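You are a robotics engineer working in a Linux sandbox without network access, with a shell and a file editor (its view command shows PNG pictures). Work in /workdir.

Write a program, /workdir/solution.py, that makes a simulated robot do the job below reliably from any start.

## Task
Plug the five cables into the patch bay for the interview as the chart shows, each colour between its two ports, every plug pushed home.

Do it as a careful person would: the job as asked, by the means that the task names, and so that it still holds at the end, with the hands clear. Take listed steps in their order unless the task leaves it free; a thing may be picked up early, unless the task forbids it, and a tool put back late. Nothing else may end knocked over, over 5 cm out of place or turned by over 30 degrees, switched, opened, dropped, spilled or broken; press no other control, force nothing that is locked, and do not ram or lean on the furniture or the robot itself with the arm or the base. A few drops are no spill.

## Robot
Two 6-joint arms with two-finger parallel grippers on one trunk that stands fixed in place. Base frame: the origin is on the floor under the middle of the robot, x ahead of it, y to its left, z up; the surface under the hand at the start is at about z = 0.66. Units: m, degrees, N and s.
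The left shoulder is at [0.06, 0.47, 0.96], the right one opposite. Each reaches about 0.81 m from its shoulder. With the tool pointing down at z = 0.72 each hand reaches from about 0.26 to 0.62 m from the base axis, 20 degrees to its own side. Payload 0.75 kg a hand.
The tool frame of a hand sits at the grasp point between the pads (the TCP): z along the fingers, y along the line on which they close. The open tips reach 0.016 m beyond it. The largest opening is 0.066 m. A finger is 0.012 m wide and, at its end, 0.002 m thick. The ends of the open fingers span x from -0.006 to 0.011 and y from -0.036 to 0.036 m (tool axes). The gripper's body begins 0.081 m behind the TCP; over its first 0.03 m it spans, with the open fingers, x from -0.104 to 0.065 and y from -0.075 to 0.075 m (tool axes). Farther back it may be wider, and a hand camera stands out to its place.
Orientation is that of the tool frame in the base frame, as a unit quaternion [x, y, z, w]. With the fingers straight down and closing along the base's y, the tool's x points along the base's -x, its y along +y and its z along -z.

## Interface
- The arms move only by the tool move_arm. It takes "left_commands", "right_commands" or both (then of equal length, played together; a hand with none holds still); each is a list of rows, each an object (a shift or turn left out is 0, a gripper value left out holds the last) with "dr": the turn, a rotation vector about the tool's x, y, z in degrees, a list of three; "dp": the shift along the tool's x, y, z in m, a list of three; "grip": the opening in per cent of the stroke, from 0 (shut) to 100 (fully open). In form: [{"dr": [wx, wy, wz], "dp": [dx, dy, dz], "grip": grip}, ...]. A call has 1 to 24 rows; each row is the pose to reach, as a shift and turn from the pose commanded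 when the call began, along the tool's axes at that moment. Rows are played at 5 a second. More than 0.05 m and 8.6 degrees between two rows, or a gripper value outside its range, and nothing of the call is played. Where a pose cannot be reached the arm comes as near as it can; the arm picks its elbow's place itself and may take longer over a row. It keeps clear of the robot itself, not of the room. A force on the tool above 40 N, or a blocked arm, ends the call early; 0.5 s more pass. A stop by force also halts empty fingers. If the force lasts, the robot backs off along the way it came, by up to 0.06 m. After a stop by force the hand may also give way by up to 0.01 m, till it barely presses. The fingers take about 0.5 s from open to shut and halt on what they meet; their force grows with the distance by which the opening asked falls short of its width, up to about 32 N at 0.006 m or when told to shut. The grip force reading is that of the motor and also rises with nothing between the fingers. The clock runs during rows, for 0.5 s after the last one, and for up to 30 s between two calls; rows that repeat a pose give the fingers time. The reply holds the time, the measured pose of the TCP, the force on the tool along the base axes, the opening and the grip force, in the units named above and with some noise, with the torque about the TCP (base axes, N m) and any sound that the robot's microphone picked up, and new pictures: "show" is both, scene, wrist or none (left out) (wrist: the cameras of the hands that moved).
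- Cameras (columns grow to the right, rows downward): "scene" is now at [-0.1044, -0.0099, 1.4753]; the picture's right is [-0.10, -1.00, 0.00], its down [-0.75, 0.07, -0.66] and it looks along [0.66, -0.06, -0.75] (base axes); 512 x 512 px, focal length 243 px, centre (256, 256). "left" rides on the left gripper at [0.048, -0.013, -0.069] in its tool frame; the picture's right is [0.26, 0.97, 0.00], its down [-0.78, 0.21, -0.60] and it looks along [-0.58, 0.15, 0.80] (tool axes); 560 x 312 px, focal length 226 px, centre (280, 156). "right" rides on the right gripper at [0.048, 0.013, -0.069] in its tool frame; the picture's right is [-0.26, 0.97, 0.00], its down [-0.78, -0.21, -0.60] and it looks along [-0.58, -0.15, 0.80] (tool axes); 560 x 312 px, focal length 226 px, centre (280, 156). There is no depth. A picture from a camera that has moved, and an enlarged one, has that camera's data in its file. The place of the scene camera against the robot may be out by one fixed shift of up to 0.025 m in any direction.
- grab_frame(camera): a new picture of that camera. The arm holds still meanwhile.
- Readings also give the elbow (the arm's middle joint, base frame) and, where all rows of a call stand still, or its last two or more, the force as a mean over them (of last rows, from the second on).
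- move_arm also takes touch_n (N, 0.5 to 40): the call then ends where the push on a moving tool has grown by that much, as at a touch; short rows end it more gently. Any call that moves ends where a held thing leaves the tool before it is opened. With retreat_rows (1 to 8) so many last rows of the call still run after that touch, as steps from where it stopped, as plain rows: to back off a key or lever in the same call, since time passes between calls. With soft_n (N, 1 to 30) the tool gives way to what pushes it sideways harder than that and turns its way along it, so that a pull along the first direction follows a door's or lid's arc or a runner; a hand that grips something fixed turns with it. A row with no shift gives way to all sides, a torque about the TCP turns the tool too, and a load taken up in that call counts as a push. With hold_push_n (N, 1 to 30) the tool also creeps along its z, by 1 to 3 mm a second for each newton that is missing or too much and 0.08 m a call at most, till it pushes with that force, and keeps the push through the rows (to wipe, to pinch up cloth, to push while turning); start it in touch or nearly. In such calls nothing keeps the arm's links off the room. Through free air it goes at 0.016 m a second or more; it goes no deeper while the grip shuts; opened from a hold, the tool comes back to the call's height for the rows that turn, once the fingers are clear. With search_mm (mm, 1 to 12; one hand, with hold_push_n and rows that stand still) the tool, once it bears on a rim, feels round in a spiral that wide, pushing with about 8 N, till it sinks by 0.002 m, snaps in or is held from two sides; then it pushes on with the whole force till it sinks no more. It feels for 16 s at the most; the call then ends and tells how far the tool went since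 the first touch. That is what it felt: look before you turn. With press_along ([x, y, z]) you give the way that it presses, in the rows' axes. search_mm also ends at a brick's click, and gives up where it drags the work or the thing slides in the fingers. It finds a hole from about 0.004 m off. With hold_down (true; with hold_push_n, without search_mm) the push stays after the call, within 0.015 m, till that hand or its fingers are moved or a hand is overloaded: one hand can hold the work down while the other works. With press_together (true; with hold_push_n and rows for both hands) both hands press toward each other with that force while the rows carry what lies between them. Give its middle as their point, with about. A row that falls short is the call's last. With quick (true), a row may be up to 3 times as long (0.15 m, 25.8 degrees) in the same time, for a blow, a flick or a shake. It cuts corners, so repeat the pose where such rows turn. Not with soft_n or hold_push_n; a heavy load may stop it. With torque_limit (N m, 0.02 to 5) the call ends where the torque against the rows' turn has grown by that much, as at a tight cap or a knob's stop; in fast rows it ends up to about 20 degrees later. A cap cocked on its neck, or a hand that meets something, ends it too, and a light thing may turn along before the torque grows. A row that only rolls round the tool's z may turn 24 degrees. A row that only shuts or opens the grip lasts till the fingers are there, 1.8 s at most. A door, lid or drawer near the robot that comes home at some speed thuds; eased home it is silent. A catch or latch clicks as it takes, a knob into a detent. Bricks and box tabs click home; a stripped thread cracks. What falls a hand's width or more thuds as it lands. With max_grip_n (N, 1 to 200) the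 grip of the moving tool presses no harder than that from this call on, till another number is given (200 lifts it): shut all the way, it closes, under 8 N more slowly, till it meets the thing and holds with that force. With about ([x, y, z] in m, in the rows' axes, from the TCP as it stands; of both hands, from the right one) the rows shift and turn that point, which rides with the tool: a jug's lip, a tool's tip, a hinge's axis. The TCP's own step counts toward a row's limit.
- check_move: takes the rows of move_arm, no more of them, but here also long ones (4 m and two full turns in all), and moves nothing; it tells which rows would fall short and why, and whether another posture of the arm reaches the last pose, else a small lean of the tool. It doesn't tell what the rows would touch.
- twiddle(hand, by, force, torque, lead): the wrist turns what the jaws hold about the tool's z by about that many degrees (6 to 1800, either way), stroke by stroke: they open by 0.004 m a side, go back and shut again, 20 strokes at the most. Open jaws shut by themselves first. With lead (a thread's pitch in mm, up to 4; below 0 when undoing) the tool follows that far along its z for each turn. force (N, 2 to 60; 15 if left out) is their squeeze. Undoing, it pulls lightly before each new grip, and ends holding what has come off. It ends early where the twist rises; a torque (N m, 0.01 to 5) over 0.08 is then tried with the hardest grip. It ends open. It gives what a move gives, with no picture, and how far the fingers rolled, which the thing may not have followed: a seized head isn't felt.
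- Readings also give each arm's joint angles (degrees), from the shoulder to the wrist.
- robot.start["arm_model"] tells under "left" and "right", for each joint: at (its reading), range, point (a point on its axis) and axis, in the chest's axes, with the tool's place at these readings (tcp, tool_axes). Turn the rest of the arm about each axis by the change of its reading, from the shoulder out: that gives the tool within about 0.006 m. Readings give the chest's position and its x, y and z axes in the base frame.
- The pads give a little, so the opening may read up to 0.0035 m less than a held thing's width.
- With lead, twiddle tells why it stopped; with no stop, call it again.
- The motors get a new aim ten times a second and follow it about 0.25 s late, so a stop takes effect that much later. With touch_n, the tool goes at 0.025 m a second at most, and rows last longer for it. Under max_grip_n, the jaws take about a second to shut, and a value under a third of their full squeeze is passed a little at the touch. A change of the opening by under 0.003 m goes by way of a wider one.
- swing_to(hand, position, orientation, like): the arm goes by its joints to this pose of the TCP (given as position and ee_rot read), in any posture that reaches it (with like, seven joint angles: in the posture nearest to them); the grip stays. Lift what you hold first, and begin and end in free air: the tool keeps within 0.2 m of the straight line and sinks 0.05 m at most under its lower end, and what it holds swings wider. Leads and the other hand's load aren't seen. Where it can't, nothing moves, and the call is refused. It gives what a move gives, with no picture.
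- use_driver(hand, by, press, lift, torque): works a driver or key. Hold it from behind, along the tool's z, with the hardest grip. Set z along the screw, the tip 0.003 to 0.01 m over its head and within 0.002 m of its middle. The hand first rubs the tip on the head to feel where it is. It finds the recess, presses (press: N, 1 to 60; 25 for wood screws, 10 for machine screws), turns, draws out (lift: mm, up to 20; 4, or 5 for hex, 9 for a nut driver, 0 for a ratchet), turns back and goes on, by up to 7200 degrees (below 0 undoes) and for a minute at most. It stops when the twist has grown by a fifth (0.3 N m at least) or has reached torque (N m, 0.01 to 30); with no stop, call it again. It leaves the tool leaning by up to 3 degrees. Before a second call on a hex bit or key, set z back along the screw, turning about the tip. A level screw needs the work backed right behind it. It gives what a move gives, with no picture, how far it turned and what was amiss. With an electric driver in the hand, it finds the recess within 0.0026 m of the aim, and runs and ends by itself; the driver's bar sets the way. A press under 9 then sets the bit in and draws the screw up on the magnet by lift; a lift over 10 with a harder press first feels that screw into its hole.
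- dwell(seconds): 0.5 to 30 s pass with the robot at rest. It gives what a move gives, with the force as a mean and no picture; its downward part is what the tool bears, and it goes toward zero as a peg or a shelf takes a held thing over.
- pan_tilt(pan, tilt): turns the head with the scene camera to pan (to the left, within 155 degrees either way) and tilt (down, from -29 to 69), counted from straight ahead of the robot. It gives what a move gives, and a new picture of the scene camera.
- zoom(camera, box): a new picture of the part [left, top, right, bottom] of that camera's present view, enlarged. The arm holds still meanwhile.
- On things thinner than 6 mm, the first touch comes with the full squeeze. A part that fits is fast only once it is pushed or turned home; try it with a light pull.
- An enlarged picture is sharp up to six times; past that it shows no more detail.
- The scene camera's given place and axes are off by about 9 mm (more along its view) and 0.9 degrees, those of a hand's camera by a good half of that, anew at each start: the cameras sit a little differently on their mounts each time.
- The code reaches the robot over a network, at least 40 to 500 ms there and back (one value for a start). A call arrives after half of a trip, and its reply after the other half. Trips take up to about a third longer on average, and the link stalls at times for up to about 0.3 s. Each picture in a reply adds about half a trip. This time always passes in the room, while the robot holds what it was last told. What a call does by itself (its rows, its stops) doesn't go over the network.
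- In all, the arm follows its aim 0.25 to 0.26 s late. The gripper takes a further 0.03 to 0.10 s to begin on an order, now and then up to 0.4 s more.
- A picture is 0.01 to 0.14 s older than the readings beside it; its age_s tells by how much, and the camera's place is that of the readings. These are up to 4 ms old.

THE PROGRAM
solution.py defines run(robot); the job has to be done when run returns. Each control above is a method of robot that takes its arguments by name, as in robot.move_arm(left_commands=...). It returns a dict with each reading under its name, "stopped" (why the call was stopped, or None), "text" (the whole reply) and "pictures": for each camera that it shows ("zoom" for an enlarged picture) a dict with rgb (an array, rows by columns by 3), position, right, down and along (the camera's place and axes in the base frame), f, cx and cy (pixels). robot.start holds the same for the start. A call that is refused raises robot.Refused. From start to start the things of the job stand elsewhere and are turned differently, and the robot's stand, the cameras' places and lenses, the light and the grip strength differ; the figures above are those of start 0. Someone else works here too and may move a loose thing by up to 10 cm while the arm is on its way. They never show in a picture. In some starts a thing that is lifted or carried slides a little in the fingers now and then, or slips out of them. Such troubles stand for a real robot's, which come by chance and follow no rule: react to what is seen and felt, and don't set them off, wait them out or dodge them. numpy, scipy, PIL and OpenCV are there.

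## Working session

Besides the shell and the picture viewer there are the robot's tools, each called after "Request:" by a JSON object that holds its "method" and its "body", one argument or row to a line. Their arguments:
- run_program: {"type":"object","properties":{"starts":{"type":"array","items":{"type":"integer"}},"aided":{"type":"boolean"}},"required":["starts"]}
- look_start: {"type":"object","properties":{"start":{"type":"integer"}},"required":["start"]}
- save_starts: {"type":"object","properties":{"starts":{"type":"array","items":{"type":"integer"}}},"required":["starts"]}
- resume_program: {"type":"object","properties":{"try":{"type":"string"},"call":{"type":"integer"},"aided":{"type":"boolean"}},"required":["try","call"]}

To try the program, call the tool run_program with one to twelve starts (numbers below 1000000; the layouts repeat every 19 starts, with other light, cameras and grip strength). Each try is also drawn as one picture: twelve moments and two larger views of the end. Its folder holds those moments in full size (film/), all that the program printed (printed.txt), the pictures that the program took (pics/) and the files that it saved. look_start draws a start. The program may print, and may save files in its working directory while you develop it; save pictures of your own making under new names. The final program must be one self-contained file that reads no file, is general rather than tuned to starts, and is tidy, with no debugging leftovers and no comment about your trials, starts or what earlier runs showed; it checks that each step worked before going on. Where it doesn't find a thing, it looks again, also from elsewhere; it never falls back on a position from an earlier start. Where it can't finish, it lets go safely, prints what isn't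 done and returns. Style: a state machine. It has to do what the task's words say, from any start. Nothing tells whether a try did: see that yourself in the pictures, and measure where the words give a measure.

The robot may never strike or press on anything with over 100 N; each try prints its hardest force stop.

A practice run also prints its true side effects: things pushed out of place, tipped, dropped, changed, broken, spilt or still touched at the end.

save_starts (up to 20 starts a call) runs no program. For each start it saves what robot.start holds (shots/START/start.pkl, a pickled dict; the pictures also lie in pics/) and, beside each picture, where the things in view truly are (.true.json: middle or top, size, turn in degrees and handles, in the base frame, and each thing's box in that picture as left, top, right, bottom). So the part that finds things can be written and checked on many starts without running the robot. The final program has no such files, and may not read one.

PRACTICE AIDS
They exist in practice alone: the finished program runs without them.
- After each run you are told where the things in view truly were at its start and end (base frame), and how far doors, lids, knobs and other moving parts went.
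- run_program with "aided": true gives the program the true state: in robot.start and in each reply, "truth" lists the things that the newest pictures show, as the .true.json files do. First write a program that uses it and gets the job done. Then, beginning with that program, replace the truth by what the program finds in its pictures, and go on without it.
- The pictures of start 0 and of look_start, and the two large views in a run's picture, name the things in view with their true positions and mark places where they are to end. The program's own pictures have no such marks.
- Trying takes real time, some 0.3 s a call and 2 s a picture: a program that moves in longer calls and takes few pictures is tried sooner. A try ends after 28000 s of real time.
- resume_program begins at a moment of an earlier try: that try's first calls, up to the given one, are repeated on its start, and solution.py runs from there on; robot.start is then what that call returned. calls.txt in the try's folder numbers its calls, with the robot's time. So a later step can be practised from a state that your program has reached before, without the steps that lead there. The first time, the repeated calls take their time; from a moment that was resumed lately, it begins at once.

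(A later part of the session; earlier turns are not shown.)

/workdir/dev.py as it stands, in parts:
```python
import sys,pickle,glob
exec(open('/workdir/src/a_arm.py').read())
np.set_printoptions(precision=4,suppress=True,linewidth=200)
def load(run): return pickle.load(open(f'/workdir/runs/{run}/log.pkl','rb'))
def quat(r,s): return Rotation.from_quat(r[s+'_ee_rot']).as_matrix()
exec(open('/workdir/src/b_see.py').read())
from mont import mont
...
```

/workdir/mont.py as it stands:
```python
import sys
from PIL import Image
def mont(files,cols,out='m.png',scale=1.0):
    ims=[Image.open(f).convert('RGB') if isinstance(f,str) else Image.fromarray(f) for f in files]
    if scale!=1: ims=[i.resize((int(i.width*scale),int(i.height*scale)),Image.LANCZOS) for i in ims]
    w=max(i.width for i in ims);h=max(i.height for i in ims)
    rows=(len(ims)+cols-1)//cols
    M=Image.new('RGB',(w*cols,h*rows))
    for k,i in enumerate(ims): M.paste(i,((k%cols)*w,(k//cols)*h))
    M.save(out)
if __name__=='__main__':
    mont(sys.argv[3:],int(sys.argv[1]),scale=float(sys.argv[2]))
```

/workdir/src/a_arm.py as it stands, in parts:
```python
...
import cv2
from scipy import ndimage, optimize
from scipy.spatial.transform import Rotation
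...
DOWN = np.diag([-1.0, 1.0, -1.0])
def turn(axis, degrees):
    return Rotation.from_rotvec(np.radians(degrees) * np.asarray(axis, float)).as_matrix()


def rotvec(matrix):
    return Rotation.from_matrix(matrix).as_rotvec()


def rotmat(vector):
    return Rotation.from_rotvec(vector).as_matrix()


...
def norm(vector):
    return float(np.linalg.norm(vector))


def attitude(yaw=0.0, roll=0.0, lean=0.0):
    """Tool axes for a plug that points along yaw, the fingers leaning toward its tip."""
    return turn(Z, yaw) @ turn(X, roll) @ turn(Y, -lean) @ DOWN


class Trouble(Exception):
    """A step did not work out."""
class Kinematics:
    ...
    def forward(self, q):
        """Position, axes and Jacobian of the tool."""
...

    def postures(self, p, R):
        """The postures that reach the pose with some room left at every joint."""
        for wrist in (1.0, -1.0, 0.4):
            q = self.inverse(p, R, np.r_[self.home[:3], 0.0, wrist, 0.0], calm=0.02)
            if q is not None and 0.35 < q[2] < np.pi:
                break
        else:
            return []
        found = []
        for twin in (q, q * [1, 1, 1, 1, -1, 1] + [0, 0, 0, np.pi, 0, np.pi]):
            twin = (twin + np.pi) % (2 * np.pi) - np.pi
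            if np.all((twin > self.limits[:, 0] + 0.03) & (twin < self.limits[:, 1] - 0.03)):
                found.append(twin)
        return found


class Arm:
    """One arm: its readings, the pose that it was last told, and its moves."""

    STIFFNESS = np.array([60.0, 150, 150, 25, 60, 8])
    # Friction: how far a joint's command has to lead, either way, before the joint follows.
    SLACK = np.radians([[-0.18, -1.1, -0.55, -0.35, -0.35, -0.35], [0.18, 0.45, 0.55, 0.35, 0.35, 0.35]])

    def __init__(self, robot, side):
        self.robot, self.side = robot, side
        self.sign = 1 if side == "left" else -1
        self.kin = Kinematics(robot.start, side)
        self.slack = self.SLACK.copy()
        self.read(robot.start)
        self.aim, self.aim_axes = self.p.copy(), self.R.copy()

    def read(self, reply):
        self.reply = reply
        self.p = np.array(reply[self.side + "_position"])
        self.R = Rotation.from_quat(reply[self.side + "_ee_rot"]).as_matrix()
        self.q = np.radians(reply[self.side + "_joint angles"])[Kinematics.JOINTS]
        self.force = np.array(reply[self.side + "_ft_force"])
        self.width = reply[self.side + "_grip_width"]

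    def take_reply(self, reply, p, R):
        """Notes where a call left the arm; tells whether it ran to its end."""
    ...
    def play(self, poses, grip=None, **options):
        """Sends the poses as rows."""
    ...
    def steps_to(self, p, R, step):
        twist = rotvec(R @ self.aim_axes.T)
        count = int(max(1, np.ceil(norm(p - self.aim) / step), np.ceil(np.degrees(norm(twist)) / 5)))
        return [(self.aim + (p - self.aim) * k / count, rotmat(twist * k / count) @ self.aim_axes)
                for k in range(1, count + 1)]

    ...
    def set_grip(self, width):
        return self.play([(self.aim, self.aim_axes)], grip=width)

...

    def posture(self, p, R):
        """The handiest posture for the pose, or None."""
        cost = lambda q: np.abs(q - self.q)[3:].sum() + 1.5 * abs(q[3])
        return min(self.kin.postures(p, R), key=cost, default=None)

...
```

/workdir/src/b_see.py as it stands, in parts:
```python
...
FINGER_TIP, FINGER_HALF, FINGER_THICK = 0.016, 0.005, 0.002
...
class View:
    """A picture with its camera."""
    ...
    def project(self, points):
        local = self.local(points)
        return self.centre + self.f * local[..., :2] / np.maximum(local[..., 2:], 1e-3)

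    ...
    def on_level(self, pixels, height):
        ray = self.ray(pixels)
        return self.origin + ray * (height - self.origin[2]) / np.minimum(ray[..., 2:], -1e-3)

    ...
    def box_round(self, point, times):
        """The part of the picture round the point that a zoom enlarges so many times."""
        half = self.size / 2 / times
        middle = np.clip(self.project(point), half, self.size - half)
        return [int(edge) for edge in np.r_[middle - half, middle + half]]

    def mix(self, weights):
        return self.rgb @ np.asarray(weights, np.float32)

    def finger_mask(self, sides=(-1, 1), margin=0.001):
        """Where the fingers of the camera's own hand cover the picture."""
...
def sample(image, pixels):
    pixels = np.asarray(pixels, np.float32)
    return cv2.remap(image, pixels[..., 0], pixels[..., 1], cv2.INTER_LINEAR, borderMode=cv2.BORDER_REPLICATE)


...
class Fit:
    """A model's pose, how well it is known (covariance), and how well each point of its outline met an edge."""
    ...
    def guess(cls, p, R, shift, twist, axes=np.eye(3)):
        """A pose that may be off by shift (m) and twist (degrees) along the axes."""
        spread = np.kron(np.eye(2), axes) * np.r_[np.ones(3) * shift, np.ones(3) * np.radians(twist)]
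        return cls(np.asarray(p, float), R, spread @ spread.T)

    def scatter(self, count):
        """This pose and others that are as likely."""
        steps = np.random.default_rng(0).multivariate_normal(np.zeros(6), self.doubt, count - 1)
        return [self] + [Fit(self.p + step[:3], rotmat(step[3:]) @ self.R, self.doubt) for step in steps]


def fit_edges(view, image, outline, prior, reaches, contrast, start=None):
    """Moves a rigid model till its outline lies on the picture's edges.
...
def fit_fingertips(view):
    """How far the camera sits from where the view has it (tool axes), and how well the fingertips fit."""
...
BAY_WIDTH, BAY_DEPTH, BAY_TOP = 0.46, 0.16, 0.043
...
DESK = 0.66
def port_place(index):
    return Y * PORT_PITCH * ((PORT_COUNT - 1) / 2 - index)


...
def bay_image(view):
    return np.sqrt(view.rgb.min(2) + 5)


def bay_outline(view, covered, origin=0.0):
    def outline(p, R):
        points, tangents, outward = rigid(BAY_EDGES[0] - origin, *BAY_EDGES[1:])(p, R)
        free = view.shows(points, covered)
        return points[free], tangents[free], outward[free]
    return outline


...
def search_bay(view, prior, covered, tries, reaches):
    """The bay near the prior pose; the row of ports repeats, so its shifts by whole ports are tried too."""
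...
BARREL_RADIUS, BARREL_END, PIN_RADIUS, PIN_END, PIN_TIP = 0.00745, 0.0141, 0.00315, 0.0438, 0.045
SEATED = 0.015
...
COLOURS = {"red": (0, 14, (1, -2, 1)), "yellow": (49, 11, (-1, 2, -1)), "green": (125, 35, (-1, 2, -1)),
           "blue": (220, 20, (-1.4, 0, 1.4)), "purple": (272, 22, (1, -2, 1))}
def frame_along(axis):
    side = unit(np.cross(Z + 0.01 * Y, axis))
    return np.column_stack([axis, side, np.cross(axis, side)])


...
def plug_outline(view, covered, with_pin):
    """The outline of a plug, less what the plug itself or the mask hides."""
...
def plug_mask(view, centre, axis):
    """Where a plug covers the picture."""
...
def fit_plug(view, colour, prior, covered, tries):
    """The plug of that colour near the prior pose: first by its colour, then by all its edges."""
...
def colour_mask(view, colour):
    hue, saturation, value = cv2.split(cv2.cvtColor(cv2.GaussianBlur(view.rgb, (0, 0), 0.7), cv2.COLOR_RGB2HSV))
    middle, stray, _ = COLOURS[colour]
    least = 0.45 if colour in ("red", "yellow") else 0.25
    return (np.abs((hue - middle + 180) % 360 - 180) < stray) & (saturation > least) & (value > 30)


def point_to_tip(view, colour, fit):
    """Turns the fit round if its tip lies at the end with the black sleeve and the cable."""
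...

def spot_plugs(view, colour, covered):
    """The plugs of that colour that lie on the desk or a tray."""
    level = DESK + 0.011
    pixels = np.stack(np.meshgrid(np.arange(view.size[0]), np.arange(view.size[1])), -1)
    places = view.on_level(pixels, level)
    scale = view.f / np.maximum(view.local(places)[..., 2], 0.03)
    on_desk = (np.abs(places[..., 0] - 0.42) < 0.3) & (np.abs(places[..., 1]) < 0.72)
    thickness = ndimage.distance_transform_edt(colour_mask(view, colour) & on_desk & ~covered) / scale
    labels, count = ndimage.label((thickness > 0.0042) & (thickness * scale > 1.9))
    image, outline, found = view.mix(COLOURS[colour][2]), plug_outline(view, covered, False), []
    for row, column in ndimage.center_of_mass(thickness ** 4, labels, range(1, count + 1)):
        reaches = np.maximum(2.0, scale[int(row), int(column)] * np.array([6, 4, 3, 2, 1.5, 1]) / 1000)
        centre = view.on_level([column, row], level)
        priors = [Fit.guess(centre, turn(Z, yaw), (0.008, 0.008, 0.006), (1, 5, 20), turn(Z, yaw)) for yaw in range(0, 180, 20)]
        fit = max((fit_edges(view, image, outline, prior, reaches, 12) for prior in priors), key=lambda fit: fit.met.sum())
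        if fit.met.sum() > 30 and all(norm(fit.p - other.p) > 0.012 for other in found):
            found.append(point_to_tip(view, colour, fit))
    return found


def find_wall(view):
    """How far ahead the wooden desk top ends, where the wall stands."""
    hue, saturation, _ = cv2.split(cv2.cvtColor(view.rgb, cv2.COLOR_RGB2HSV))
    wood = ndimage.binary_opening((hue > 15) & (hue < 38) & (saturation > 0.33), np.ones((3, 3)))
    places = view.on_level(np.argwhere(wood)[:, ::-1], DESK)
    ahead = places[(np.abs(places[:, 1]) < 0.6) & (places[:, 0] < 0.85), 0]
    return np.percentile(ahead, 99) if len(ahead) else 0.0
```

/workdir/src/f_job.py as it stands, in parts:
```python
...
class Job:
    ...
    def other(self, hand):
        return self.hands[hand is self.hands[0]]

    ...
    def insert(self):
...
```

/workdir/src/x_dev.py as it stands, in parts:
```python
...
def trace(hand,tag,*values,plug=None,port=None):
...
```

```bash
cd /workdir && python - <<'EOF'
import re
s=open('src/a_arm.py').read()
s=s.replace('''    SLACK = np.radians([[-0.18, -1.1, -0.55, -0.35, -0.35, -0.35], [0.18, 0.45, 0.55, 0.35, 0.35, 0.35]])''','''    SLACK = np.radians([[-0.12, -2.0, -0.82, -0.22, -0.24, -0.12], [0.12, -0.28, 0.08, 0.18, 0.2, 0.12]])''')
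s=s.replace('''    # Friction: how far a joint's command has to lead, either way, before the joint follows.''','''    # Friction and sag: how far a joint's command has to lead, either way, before the joint follows.''')
s=s.replace("        self.slack = self.SLACK.copy()\n","        self.learnt = np.zeros((2, 6))\n")
a=s.index("    def posture(self"); 
s=s[:a]+'''    def postures(self, p, R):
        """The postures for the pose, the handiest first."""
        return sorted(self.kin.postures(p, R), key=lambda q: np.abs(q - self.q)[3:].sum() + 1.5 * abs(q[3]))

    def swing(self, p, R, q):
        """Goes by the joints to the pose, in the posture q."""
        reply = self.robot.swing_to(hand=self.side, position=p.tolist(), like=np.degrees(np.insert(q, 2, 0)).tolist(),
                                    orientation=Rotation.from_matrix(R).as_quat().tolist())
        self.learnt[:] = 0
        return self.take_reply(reply, p, R)

    def joints_to(self, J, p, R):
        """The small change of the joints that takes the tool from its reading to the pose."""
        scale = np.array([10, 10, 10, 1, 1, 1])
        J = scale[:, None] * J
        return np.linalg.solve(J.T @ J + 3e-4 * np.eye(6), J.T @ (scale * np.r_[p - self.p, rotvec(R @ self.R.T)]))

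    def slack(self):
        """The joints' slack; that of the shoulder grows with the reach."""
        reach = norm((self.p - self.kin.points[0])[:2])
        return self.SLACK * [1, reach / 0.5, 1, 1, 1, 1] + self.learnt

    def command_for(self, p, R, push=np.zeros(3)):
        """The command that takes up each joint's slack and brings the reading to the pose, or pushes that hard."""
        J = self.kin.forward(self.q)[2]
        wanted, lead = self.joints_to(J, p, R), self.joints_to(J, self.aim, self.aim_axes)
        give = J[:3].T @ push / self.STIFFNESS
        move = J @ (np.clip(lead - give + 12 * wanted, *self.slack()) + give)
        return p + move[:3], rotmat(move[3:]) @ R

    def steer(self, p, R, step=0.01, **options):
        """One move through free air toward the pose; the slack is learnt from how the joints follow."""
        before = self.q
        if not self.play(self.steps_to(*self.command_for(p, R), step), **options):
            return False
        lead, moved = self.joints_to(self.kin.forward(self.q)[2], self.aim, self.aim_axes), self.q - before
        beyond, ways = lead - self.slack(), np.array([[-1], [1]])
        told = (ways * moved > np.radians(0.25)) | (ways * beyond > 0)
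        self.learnt = np.clip(self.learnt + 0.3 * told * beyond, -0.01, 0.01)
        return True

    def settle(self, p, R, within, tries=3, **options):
        """Steers till the reading is that near to the pose."""
        for _ in range(tries):
            if not self.steer(p, R, **options):
                return False
            trace(self, "settle", (self.p - p) * 1000, np.degrees(rotvec(self.R @ R.T)))
            if norm(self.p - p) < within and norm(rotvec(self.R @ R.T)) < 12 * within:
                break
        return True
'''
open('src/a_arm.py','w').write(s)

s=open('src/b_see.py').read()
a=s.index("def spot_plugs("); b=s.index("def find_wall(")
s=s[:a]+'''def resting_places(view, pixels, bay):
    """Where the middle of a plug would lie that shows at these pixels: on the desk, a tray or the bay's top."""
    high = view.on_level(pixels, bay.p[2] + BAY_TOP + BARREL_RADIUS)
    local = (high - bay.p) @ bay.R
    on_top = (np.abs(local[..., 0] - BAY_DEPTH / 2) < BAY_DEPTH / 2) & (np.abs(local[..., 1]) < BAY_WIDTH / 2)
    return np.where(on_top[..., None], high, view.on_level(pixels, DESK + 0.011))


def spot_plugs(view, colour, covered, bay):
    """The plugs of that colour that lie about."""
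    places = resting_places(view, np.stack(np.meshgrid(np.arange(view.size[0]), np.arange(view.size[1])), -1), bay)
    scale = view.f / np.maximum(view.local(places)[..., 2], 0.03)
    on_desk = (np.abs(places[..., 0] - 0.42) < 0.3) & (np.abs(places[..., 1]) < 0.72)
    thickness = ndimage.distance_transform_edt(colour_mask(view, colour) & on_desk & ~covered) / scale
    labels, count = ndimage.label((thickness > 0.0042) & (thickness * scale > 1.9))
    image, outline, found = view.mix(COLOURS[colour][2]), plug_outline(view, covered, False), []
    for row, column in ndimage.center_of_mass(thickness ** 4, labels, range(1, count + 1)):
        reaches = np.maximum(2.0, scale[int(row), int(column)] * np.array([6, 4, 3, 2, 1.5, 1]) / 1000)
        centre = resting_places(view, [column, row], bay)
        priors = [Fit.guess(centre, turn(Z, yaw), (0.008, 0.008, 0.006), (1, 5, 20), turn(Z, yaw)) for yaw in range(0, 180, 20)]
        fit = max((fit_edges(view, image, outline, prior, reaches, 12) for prior in priors), key=lambda fit: fit.met.sum())
        if fit.met.sum() > 30 and all(norm(fit.p - other.p) > 0.012 for other in found):
            found.append(point_to_tip(view, colour, fit))
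    return found


def plug_gap(view, bay, index, colour):
    """How far the plug of that colour stands out of the port, or None if there is none."""
    axis, covered = bay.R[:, 0], view.finger_mask()
    seat = bay.p + bay.R @ port_place(index) - SEATED * axis
    image, outline = view.mix(COLOURS[colour][2]), plug_outline(view, covered, False)
    priors = [Fit.guess(seat - gap * axis, bay.R, (0.004, 0.0006, 0.0003), (0.5, 1, 1.5), bay.R) for gap in np.arange(0, 0.025, 0.004)]
    fit = max((fit_edges(view, image, outline, prior, (4, 3, 2, 1.5), 12) for prior in priors), key=lambda fit: fit.met.sum())
    inside = [fit.p + x * axis + y * bay.R[:, 1] for x in np.linspace(-0.006, 0.012, 7) for y in (-0.004, 0.004)]
    filled = sample(colour_mask(view, colour).astype(np.float32), view.project(np.array([inside]))).mean()
    trace(None, "gap", index, colour, (seat - fit.p) @ bay.R * 1000, fit.met.sum(), filled)
    return (seat - fit.p) @ axis if fit.met.sum() > 25 and filled > 0.4 else None


'''+s[b:]
open('src/b_see.py','w').write(s)
EOF
cat > src/c_hand.py <<'EOF'


# ---------------------------------------------------------------- the hands and the room

CABLE_REACH = 0.42


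class Grip:
    """A way to hold a plug: by its barrel or its pin, the hand rolled about it and leaning along it."""

    def __init__(self, part, roll, lean, lying):
        self.part, self.roll, self.lean = part, roll, lean
        self.station, self.opening, self.widths = {"barrel": (-0.001, 0.026, (0.009, 0.016)),
                                                   "pin": (0.033, 0.018, (0.003, 0.008))}[part]
        self.axes, self.depth = attitude(0, roll, lean), 0.009
        if lying:
            corner = FINGER_HALF * abs(self.axes[2, 0]) + (self.opening / 2 + FINGER_THICK) * abs(self.axes[2, 1])
            self.depth = FINGER_TIP - (0.0078 - corner) / abs(self.axes[2, 2])

    def pose(self, plug, gap=0.0):
        R = frame_along(plug.R[:, 0]) @ self.axes
        return plug.p + self.station * plug.R[:, 0] - (self.depth + gap) * R[:, 2], R

    def held(self):
        """Where this grip leaves the plug in the tool's frame."""
        axis = self.axes.T @ X
        return self.depth * Z - self.station * axis, axis


class Room:
    """What the hands have to keep clear of."""

    def __init__(self):
        self.bay, self.wall, self.filled = None, np.inf, set()

    def port(self, index):
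        return self.bay.p + self.bay.R @ port_place(index)

    def clearance(self, p, R, width):
        sections = [(0.005, width / 2 + 0.002, 0.016), (0.008, width / 2 + 0.009, 0.0), (0.011, width / 2 + 0.015, -0.015),
                    (0.016, width / 2 + 0.038, -0.036), (0.016, width / 2 + 0.055, -0.05),
                    (0.025, 0.075, -0.081), (0.04, 0.04, -0.2), (0.045, 0.045, -0.28)]
        points = [(a * x, b * y, z) for x, y, z in sections for a in (-1, 1) for b in (-1, 1)]
        points += [(x, b * 0.033, z) for x, z in ((-0.104, -0.081), (-0.104, -0.111), (0.075, -0.06)) for b in (-1, 1)]
        points = np.array(points) @ R.T + p
        gaps = [self.wall - points[:, 0].max(), points[8:, 2].min() - DESK - 0.005, 0.74 - np.abs(points[:, 1]).max()]
        if self.bay is not None:
            local = (points - self.bay.p) @ self.bay.R
            over = np.abs(local - X * BAY_DEPTH / 2) - [BAY_DEPTH / 2, BAY_WIDTH / 2, BAY_TOP]
            gaps.append(over.max(1)[0 if p[2] < self.bay.p[2] + BAY_TOP else 8:].min())
            for index in self.filled:
                gaps.append((np.abs(local - port_place(index) + [0.025, 0, 0.02]) - [0.025, 0.0075, 0.0275]).max(1).min())
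        return min(gaps)


class Hand(Arm):
    """An arm with its camera and the plug that it holds."""

    def __init__(self, robot, side, room):
        super().__init__(robot, side)
        self.room = room
        self.first_view = View(robot.start["pictures"][side], hand=(self.p, self.R, self.width))
        self.mount = np.zeros(3)
        self.home = np.array([0.40, 0.47 * self.sign, 0.94])
        self.grip = self.centre = self.axis = self.tether = None

    def look(self, point=None, times=2.3):
        """A picture, or an enlarged one round the point."""
        if point is None:
            picture = self.robot.grab_frame(camera=self.side)["pictures"][self.side]
        else:
            p, R, _ = self.first_view.hand
            box = self.first_view.box_round(p + R @ ((point - self.p) @ self.R - self.mount), times)
            picture = self.robot.zoom(camera=self.side, box=box)["pictures"]["zoom"]
        return View(picture, self.R @ self.mount, (self.p, self.R, self.width))

    def calibrate(self):
        """Finds how the camera sits on the hand from the fingertips in its picture."""
        self.set_grip(0.028)
        for lean in (0, 50, 25):
            self.travel(self.home, attitude(0, 0, lean))
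            offset, quality = fit_fingertips(self.look())
            trace(self, "mount", offset * 1000, quality)
            if quality > 0.6:
                self.mount = self.mount + offset
                return
        raise Trouble("the %s camera does not show its fingertips" % self.side)

    def free_way(self, start, end):
        """Whether the way between two postures keeps clear of the room and leaves a held cable slack."""
        poses = [self.kin.forward(q)[:2] for q in np.linspace(start, end, 14)]
        gaps = [self.room.clearance(p, R, self.width) for p, R in poses]
        if self.holds() and self.tether is not None:
            spans = [norm(p - self.tether) for p, _ in poses]
            if max(spans) > max(CABLE_REACH, norm(self.p - self.tether) + 0.02):
                return False
        return min(gaps) > min(0.03, gaps[0] - 0.003, gaps[-1] - 0.003)

    def travel(self, p, R, like=None):
        """A long move, by way of a higher pose where the direct way is not free."""
        ends = self.postures(p, R)
        if like is not None:
            ends = sorted(ends, key=lambda q: norm(q - like))[:1]
        lift = np.array([-0.04, 0, 0.08])
        here, there = (self.p + lift, self.R), (p + lift, R)
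        middle = (self.p + p) / 2 * [0, 1, 0] + [0.38, 0, 0.87], attitude(0, 0, 20)
        detours = [[], [there], [here], [middle], [here, there], [here, middle, there]]
        for detour in detours if self.holds() else detours + [[(self.home, DOWN)]]:
            for end in ends:
                postures = [self.q] + [min(self.kin.postures(*pose), key=lambda q: norm(q - end), default=None) for pose in detour] + [end]
                if any(q is None for q in postures) or not all(map(self.free_way, postures, postures[1:])):
                    continue
                trace(self, "travel", len(detour), p, np.degrees(end))
                try:
                    if all(self.swing(*pose, q) for pose, q in zip(detour + [(p, R)], postures[1:])):
                        return
                    raise Trouble("the %s arm was stopped on its way" % self.side)
                except self.robot.Refused:
                    trace(self, "refused")
                    continue
        raise Trouble("the %s arm finds no free way" % self.side)

    def parked(self):
        return norm(self.p - self.home) < 0.03

    def park(self):
        if not self.parked():
            self.travel(self.home, DOWN)

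    def sight(self, colour, plug, shift, twist):
        """The plug near where it was thought to be, seen between the open fingers."""
        view = self.look(plug.p)
        prior = Fit.guess(plug.p, plug.R, shift, twist)
        seen = fit_plug(view, colour, prior, view.finger_mask(margin=0.0005), 25)
        trace(self, "sight", (seen.p - plug.p) * 1000, np.degrees(seen.R[:, 0] - plug.R[:, 0]), seen.coloured, seen.met.mean(), plug=(colour, seen))
        if seen.coloured < 22:
            raise Trouble("the %s plug is not where it was" % colour)
        return seen

    def grasp(self, colour, plug, grip):
        """Closes in on the plug from a little way off, looking again at each step, and grips it."""
        for gap, shift, twist in ((0.022, 0.008, 6), (0.007, 0.004, 3), (0.0, 0.003, 3)):
            plug = self.sight(colour, plug, shift, twist)
            self.settle(*grip.pose(plug, gap), 0.002 if gap else 0.0015, 2, touch_n=18)
        self.set_grip(0.0)
        trace(self, "gripped", self.width, self.force)
        if not grip.widths[0] < self.width < grip.widths[1]:
            self.set_grip(grip.opening)
            raise Trouble("the fingers did not close on the %s plug" % colour)
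        self.grip, (self.centre, self.axis) = grip, grip.held()

    def holds(self):
        return self.grip is not None and self.grip.widths[0] < self.width < self.grip.widths[1]

    def see_held(self, colour):
        """Measures how the plug sits in the fingers; returns the picture."""
        by_pin, fits = self.grip.part == "pin", []
        view = self.look(self.p + self.R @ (self.centre + (0 if by_pin else 0.012) * self.axis), 1.6 if by_pin else 2.3)
        covered = view.finger_mask((-self.sign,), 0.0003)
        for slide, swing, tries in ((0.002, 3, 6), (0.005, 8, 20), (0.01, 20, 60)):
            prior = Fit.guess(self.p + self.R @ self.centre, frame_along(self.R @ self.axis),
                              (slide, 0.0015 if by_pin else 0.0004, slide), (4, swing, 4) if by_pin else (0.8, swing, 0.8), self.R)
            fits.append(fit_plug(view, colour, prior, covered, tries))
            seen = max(fits, key=lambda fit: fit.met.sum())
            if seen.coloured > 36 and seen.met.mean() > 0.75:
                break
        trace(self, "held", (seen.p - self.p) @ self.R * 1000, self.lean(), np.degrees((seen.R[:, 0] @ self.R - self.axis)), len(fits), seen.coloured, seen.met.mean(), plug=(colour, seen))
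        if not self.holds() or seen.coloured < 22 or seen.met.mean() < 0.5:
            raise Trouble("the %s plug is not in the fingers as it should be" % colour)
        self.centre, self.axis = (seen.p - self.p) @ self.R, seen.R[:, 0] @ self.R
        return view

    def lean(self):
        return np.degrees(np.arctan2(self.axis[2], -self.axis[0]))

    def carrying(self, centre, axes, roll):
        """The pose that brings the held plug's barrel to centre, its tip along the first of the axes."""
        R = axes @ attitude(0, roll, self.lean())
        R = rotmat(np.cross(R @ self.axis, axes[:, 0])) @ R
        return centre - R @ self.centre, R

    def let_go(self, back):
        """Opens the fingers and draws them back along themselves."""
        opening, self.grip = self.grip.opening - 0.002 if self.grip else max(self.width, 0.018), None
        self.set_grip(opening)
        for share in (0.3, 0.7):
            self.steer(self.p - share * back * self.R[:, 2], self.R, step=0.015)
EOF
cat > src/d_port.py <<'EOF'


# ---------------------------------------------------------------- plugging in

def port_roll(hand, index, lean):
    """The least roll toward its own side with which the hand can push a plug into the port, or None."""
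    bay, port = hand.room.bay, hand.room.port(index)
    for roll in -hand.sign * np.array([0, 10, 18, 25]):
        R = bay.R @ attitude(0, roll, lean)
        postures = [hand.kin.postures(port + bay.R @ place, R) for place in ([-0.01, 0, 0.008], [-0.08, 0, 0.008])]
        if all(found and found[0][2] > np.radians(42) and abs(found[0][4]) > np.radians(14) for found in postures):
            return roll
    return None


class Docking:
    """Brings a hand to a port. The hand's readings are some degrees off, so its camera relates it to the bay."""

    DEPTH = PIN_TIP - SEATED

    def __init__(self, hand, index, roll):
        self.hand, self.index, self.roll = hand, index, roll
        self.ways = hand.room.bay.R
        self.anchor = self.place = self.seen_axes = None

    def note(self, bay):
        hand = self.hand
        self.anchor, self.place, self.seen_axes = hand.p, (hand.p - bay.p) @ bay.R, bay.R

    def hand_place(self):
        """The tool's place in the bay's frame."""
        return self.place + (self.hand.p - self.anchor) @ self.ways

    def seen_at(self, point):
        """Where the hand's camera would now see a point of the bay's frame."""
        return self.hand.p + self.seen_axes @ (point - self.hand_place())

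    def tip(self):
        """The plug's tip from the port, and the plug's axis, in the bay's frame."""
        hand = self.hand
        axes = self.seen_axes.T @ hand.R
        return self.hand_place() + axes @ (hand.centre + PIN_TIP * hand.axis) - port_place(self.index), axes @ hand.axis

    def pose(self, tip):
        """The reading at which the plug points into the bay with its tip there."""
        place, axes = self.hand.carrying(port_place(self.index) + tip - PIN_TIP * X, np.eye(3), self.roll)
        return self.anchor + self.ways @ (place - self.place), self.seen_axes @ axes

    def survey(self, lean):
        """Finds the bay from above and before the port."""
        hand, room = self.hand, self.hand.room
        for offset in ([-0.085, 0, 0.11], [-0.07, 0.03 * hand.sign, 0.14], [-0.10, 0, 0.08]):
            hand.travel(room.port(self.index) + self.ways @ offset, self.ways @ attitude(0, self.roll, lean))
            view = hand.look()
            prior = Fit.guess(room.bay.p, room.bay.R, (0.018, 0.02, 0.015), 3)
            bay = search_bay(view, prior, view.finger_mask(), 150, (16, 12, 10, 8, 6, 4, 3, 2))
            trace(hand, "bay", (bay.p - room.bay.p) * 1000, np.degrees(rotvec(bay.R)), bay.met.sum(), bay.met.mean(), bay.margin)
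            if bay.met.sum() > 130 and bay.met.mean() > 0.45 and bay.margin > 15:
                self.note(bay)
                return hand.p - self.ways @ self.place
        raise Trouble("the %s camera does not find the bay" % hand.side)

    def follow(self, view, shift, twist):
        """Takes the bay's pose anew from a picture."""
        hand, covered = self.hand, view.finger_mask()
        if hand.holds():
            covered |= plug_mask(view, hand.p + hand.R @ hand.centre, hand.R @ hand.axis)
        for index in hand.room.filled:
            covered |= plug_mask(view, self.seen_at(port_place(index) - SEATED * X), self.seen_axes[:, 0])
        port = self.seen_at(port_place(self.index))
        prior = Fit.guess(port, self.seen_axes, shift, twist)
        scale = view.f / view.local(port)[2]
        reaches = np.maximum(1.5, scale * np.array([2 * shift, 1.4 * shift, shift, 0.0012, 0.0008, 0.0005]))
        outline = bay_outline(view, covered, port_place(self.index))
        seen = max((fit_edges(view, bay_image(view), outline, prior, reaches, 0.8, start) for start in prior.scatter(12)),
                   key=lambda fit: fit.met.sum())
        trace(hand, "follow", (seen.p - port) * 1000, np.degrees(rotvec(seen.R @ prior.R.T)), seen.met.sum(), seen.met.mean())
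        if seen.met.sum() < 10 or seen.met.mean() < 0.35:
            return False
        self.note(Fit(seen.p - seen.R @ port_place(self.index), seen.R, seen.doubt))
        return True

    def come_down(self, colour):
        hand = self.hand
        hand.travel(*self.pose(np.array([-0.03, 0, 0.045])), hand.q)
        if not self.follow(hand.look(), 0.004, 1.0):
            raise Trouble("the bay is not where it was")
        hand.settle(*self.pose(-0.018 * X), 0.002, 2, step=0.012)
        self.follow(hand.look(), 0.002, 0.4)
        self.follow(hand.see_held(colour), 0.001, 0.2)
        hand.steer(*self.pose(-0.01 * X), step=0.004)

    def line_up(self, colour):
        """Nudges the hand till the camera shows the tip right before the hole."""
        hand = self.hand
        for _ in range(4):
            for _ in range(6):
                hand.steer(*self.pose(-0.0045 * X), step=0.004)
                trace(hand, "creep", self.tip()[0] * 1000)
                if norm(self.tip()[0][1:]) < 0.0009:
                    break
            seen = self.follow(hand.see_held(colour), 0.001, 0.2)
            tip, axis = self.tip()
            trace(hand, "lined", tip * 1000, np.degrees(axis[1:]), seen, port=(colour, self.index))
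            if norm(tip[1:]) < 0.0014 and norm(axis[1:]) < 0.045:
                return
        raise Trouble("the %s plug does not line up with its port" % colour)

    def push(self):
        """Pushes the plug along the hole with a growing force, but not so hard that the bay would slide.

        Returns how deep the tip went and whether the plug was heard to snap home.
        """
        hand, force, stalls = self.hand, 0.0, 0
        depth = self.tip()[0][0]
        for _ in range(30):
            goal = X * np.clip(depth + 0.003, 0.001, self.DEPTH + 0.002)
            p, R = hand.command_for(*self.pose(goal), force * self.ways[:, 0])
            poses = hand.steps_to(p, R, 0.003)
            if stalls and depth > 0.006:
                poses += [(p + self.ways @ way, R) for way in (0.003 * Y, 0.005 * Z, -0.003 * Y, -0.005 * Z, 0 * Z)]
            whole = hand.play(poses)
            before, depth = depth, self.tip()[0][0]
            trace(hand, "push", force, self.tip()[0] * 1000, hand.force, hand.reply.get("heard", ""))
            snapped = "snap" in str(hand.reply.get("heard", "")) and depth > self.DEPTH - 0.006
            stalls = stalls + 1 if depth - before < 0.0012 else 0
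            limit = 3 if depth < 0.005 else 10
            if snapped or not whole or depth > self.DEPTH + 0.004 or (stalls > 2 and force >= limit):
                break
            if stalls:
                force = min(force + 2, limit)
        if whole:
            hand.play(hand.steps_to(*hand.command_for(hand.p, hand.R), 0.004))
        return depth, snapped
EOF
```

```text
(no output)
```

```bash
cd /workdir && python - <<'EOF'
from dev import *
ims=[]
for run in ('012_start4','012_start12'):
    L=load(run)
    for e in L:
        if e.get('tag')=='chart':
            pic=list(e['pic']['pictures'].values())[0]; ims.append(np.asarray(pic['rgb'])); print(pic['f'],pic['position'])
cv2.imwrite('m.png',cv2.resize(np.hstack(ims)[:,:,::-1],None,fx=1.5,fy=1.5,interpolation=cv2.INTER_CUBIC))
EOF
```

```text
533.3 [-0.1135 -0.0042  1.4645]
656.3 [-0.1075 -0.014   1.4723]
```

View /workdir/m.png

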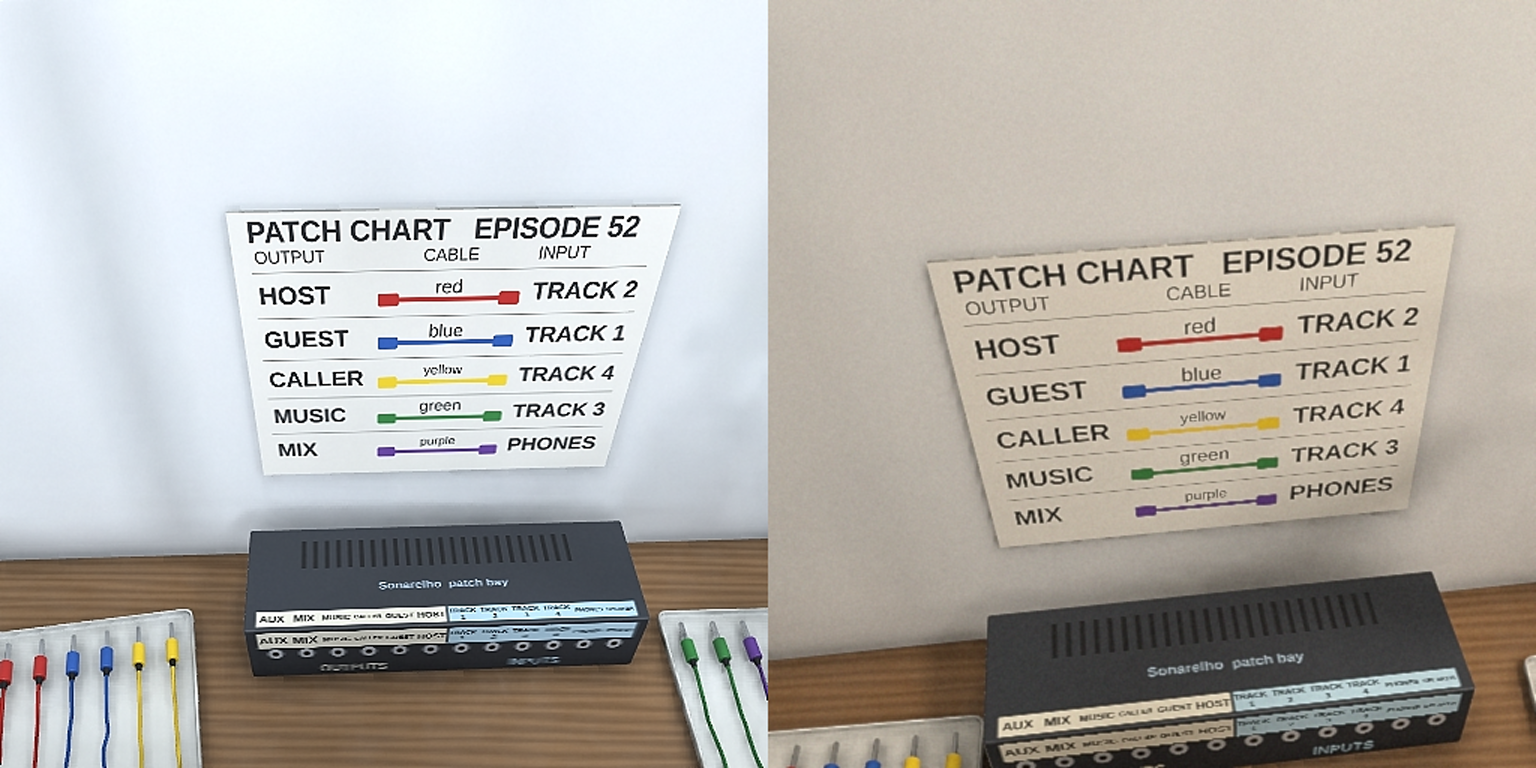

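```bash
cd /workdir && cat > src/e_chart.py <<'EOF'


# ---------------------------------------------------------------- the chart

# The labels on the bay, from left to right: six outputs, then six inputs.
LABELS = ("AUX", "MIX", "MUSIC", "CALLER", "GUEST", "HOST", "TRACK 1", "TRACK 2", "TRACK 3", "TRACK 4", "PHONES", "SPEAKER")
LETTER_HEIGHT = 20


def word_shape(ink):
    """The ink, cut to its bounds and brought to the common letter height."""
    rows, columns = np.flatnonzero((ink > 0.5).mean(1) > 0.03), np.flatnonzero((ink > 0.5).any(0))
    if len(rows) < 5 or len(columns) < 5:
        return None
    ink = ink[rows[0]:rows[-1] + 1, columns[0]:columns[-1] + 1]
    size = (round(LETTER_HEIGHT * ink.shape[1] / ink.shape[0]), LETTER_HEIGHT)
    return cv2.GaussianBlur(cv2.resize(ink, size, interpolation=cv2.INTER_AREA), (0, 0), 0.9)


def printed_word(text):
    paper = Image.new("L", (600, 120))
    ImageDraw.Draw(paper).text((20, 20), text, 255, ImageFont.load_default(64), stroke_width=2, stroke_fill=255)
    return word_shape(np.asarray(paper, np.float32) / 255)


def word_distance(first, second):
    """How unlike two words are, either being stretched here and there to match the other."""
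    cost = np.sum((first.T[:, None] - second.T[None]) ** 2, axis=2)
    total = np.full(np.add(cost.shape, 2), np.inf)
    total[1, 1] = 0
    for row in range(len(cost)):
        ways = total[row + 1, 1:-1], total[row + 1, :-2] + cost[row] + 0.3, total[row, 1:-1] + cost[row] + 0.3
        total[row + 2, 2:] = cost[row] + np.min(ways, axis=0)
    return total[-1, -1] / max(cost.shape)


def field_shapes(view, end, way, side):
    """The word beside one end of a cable's symbol, as it looks if it is upright or slanted."""
    across, up = np.meshgrid(np.linspace(0.03, 1.08, 300)[::side] * side, np.linspace(0.15, -0.11, 75))
    shapes = []
    for slant in (0, 0.2):
        places = end + (across + slant * up)[..., None] * way + up[..., None] * np.cross(way, X)
        light = sample(view.rgb.max(2), view.project(places))
        dark = 1 - light / np.percentile(light, 80)
        ink = np.clip(dark / max(np.percentile(dark, 97), 0.3), 0, 1).astype(np.float32)
        labels, _ = ndimage.label(ink > 0.5)
        letters = [k + 1 for k, (rows, _) in enumerate(ndimage.find_objects(labels)) if 20 < rows.stop - rows.start < 55]
        shapes.append(word_shape(ink * ndimage.binary_dilation(np.isin(labels, letters), iterations=3)))
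    return [shape for shape in shapes if shape is not None]


def read_chart(view, wall):
    """The colour of the cable for each port that the chart on the wall names."""
    sideways, height = np.meshgrid(np.arange(0.5, -0.6, -0.001), np.arange(1.2, DESK + 0.11, -0.001))
    places = np.stack([np.full_like(height, wall), sideways, height], -1)
    pixels, words, distances = view.project(places), [printed_word(label) for label in LABELS], ([], [])
    for colour in COLOURS:
        painted = sample(colour_mask(view, colour).astype(np.float32), pixels) * view.holds(pixels) > 0.5
        labels, count = ndimage.label(ndimage.binary_closing(painted, np.ones((3, 41))))
        marks = [places[labels == k + 1] for k in range(count)]
        marks = [mark for mark in marks if 0.08 < np.ptp(mark[:, 1]) < 0.22 and np.ptp(mark[:, 2]) < 0.04]
        if not marks:
            raise Trouble("the chart does not show the %s cable" % colour)
        mark = max(marks, key=len)
        line = np.polyfit(mark[:, 1], mark[:, 2], 1)
        left, right = (np.array([wall, y, np.polyval(line, y)]) for y in (mark[:, 1].max(), mark[:, 1].min()))
        for table, end, side, choice in zip(distances, (left, right), (-1, 1), (words[:6], words[6:])):
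            shapes = field_shapes(view, end, right - left, side)
            table.append([min([word_distance(shape, word) for shape in shapes] + [9]) for word in choice])
    chart = {}
    for first, table in zip((0, 6), map(np.array, distances)):
        rows, ports = optimize.linear_sum_assignment(table)
        trace(None, "chart", table[rows, ports], np.sort(table, 1)[:, 1] - table[rows, ports])
        if table[rows, ports].max() > 1.0:
            raise Trouble("a name on the chart is not legible")
        chart.update(zip((first + ports).tolist(), COLOURS))
    return chart
EOF
sed -i 's/^from scipy import ndimage, optimize/from PIL import Image, ImageDraw, ImageFont\nfrom scipy import ndimage, optimize/' src/a_arm.py
cat > t16.py <<'EOF'
from dev import *
import time
def trace(h,*a,**k): print(*a)
exec(open('src/e_chart.py').read())
ims=[]
_fs=field_shapes
def field_shapes(*a):
    s=_fs(*a); ims.extend(s); return s
for run in ('012_start4','012_start12'):
    L=load(run)
    st=pickle.load(open('shots/%s/start.pkl'%run.split('start')[1],'rb'))
    for e in L:
        if e.get('tag')=='chart':
            pic=list(e['pic']['pictures'].values())[0]; t=time.time()
            wall=[x for x in e['pic'].get('truth',[]) if x['name']=='patch bay'][0]['centre'][0]+0.12
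            try: print(read_chart(View(pic),wall),time.time()-t)
            except Trouble as x: print(x)
ims+= [printed_word(l) for l in LABELS]
W=np.zeros((26*13,170*4),np.uint8)
for i,s in enumerate(ims): s=s[:,:165]; W[26*(i//4):26*(i//4)+20,170*(i%4):170*(i%4)+s.shape[1]]=s*255
cv2.imwrite('m.png',cv2.resize(W,None,fx=1.5,fy=1.5))
EOF
python t16.py
```

```text
Traceback (most recent call last):
  File "/workdir/t16.py", line 15, in <module>
    wall=[x for x in e['pic'].get('truth',[]) if x['name']=='patch bay'][0]['centre'][0]+0.12
         ~~~~~~~~~~~~~~~~~~~~~~~~~~~~~~~~~~~~~~~~~~~~~~~~~~~~~~~~~~~~~~~^^^
IndexError: list index out of range
```

```bash
cd /workdir && sed -i "s/wall=\[x for x.*/wall=spot_bay(View(st['pictures']['scene']))[0][0]+0.2/" t16.py && python t16.py
```

```text
chart [0.2977 0.4324 0.3343 0.3931 0.3104] [1.7735 2.4406 1.6819 2.0721 1.327 ]
chart [0.4698 0.4205 0.4182 1.0802 0.301 ] [ 0.136   0.3598  0.2224 -0.2033  2.1583]
a name on the chart is not legible
the chart does not show the purple cable
```

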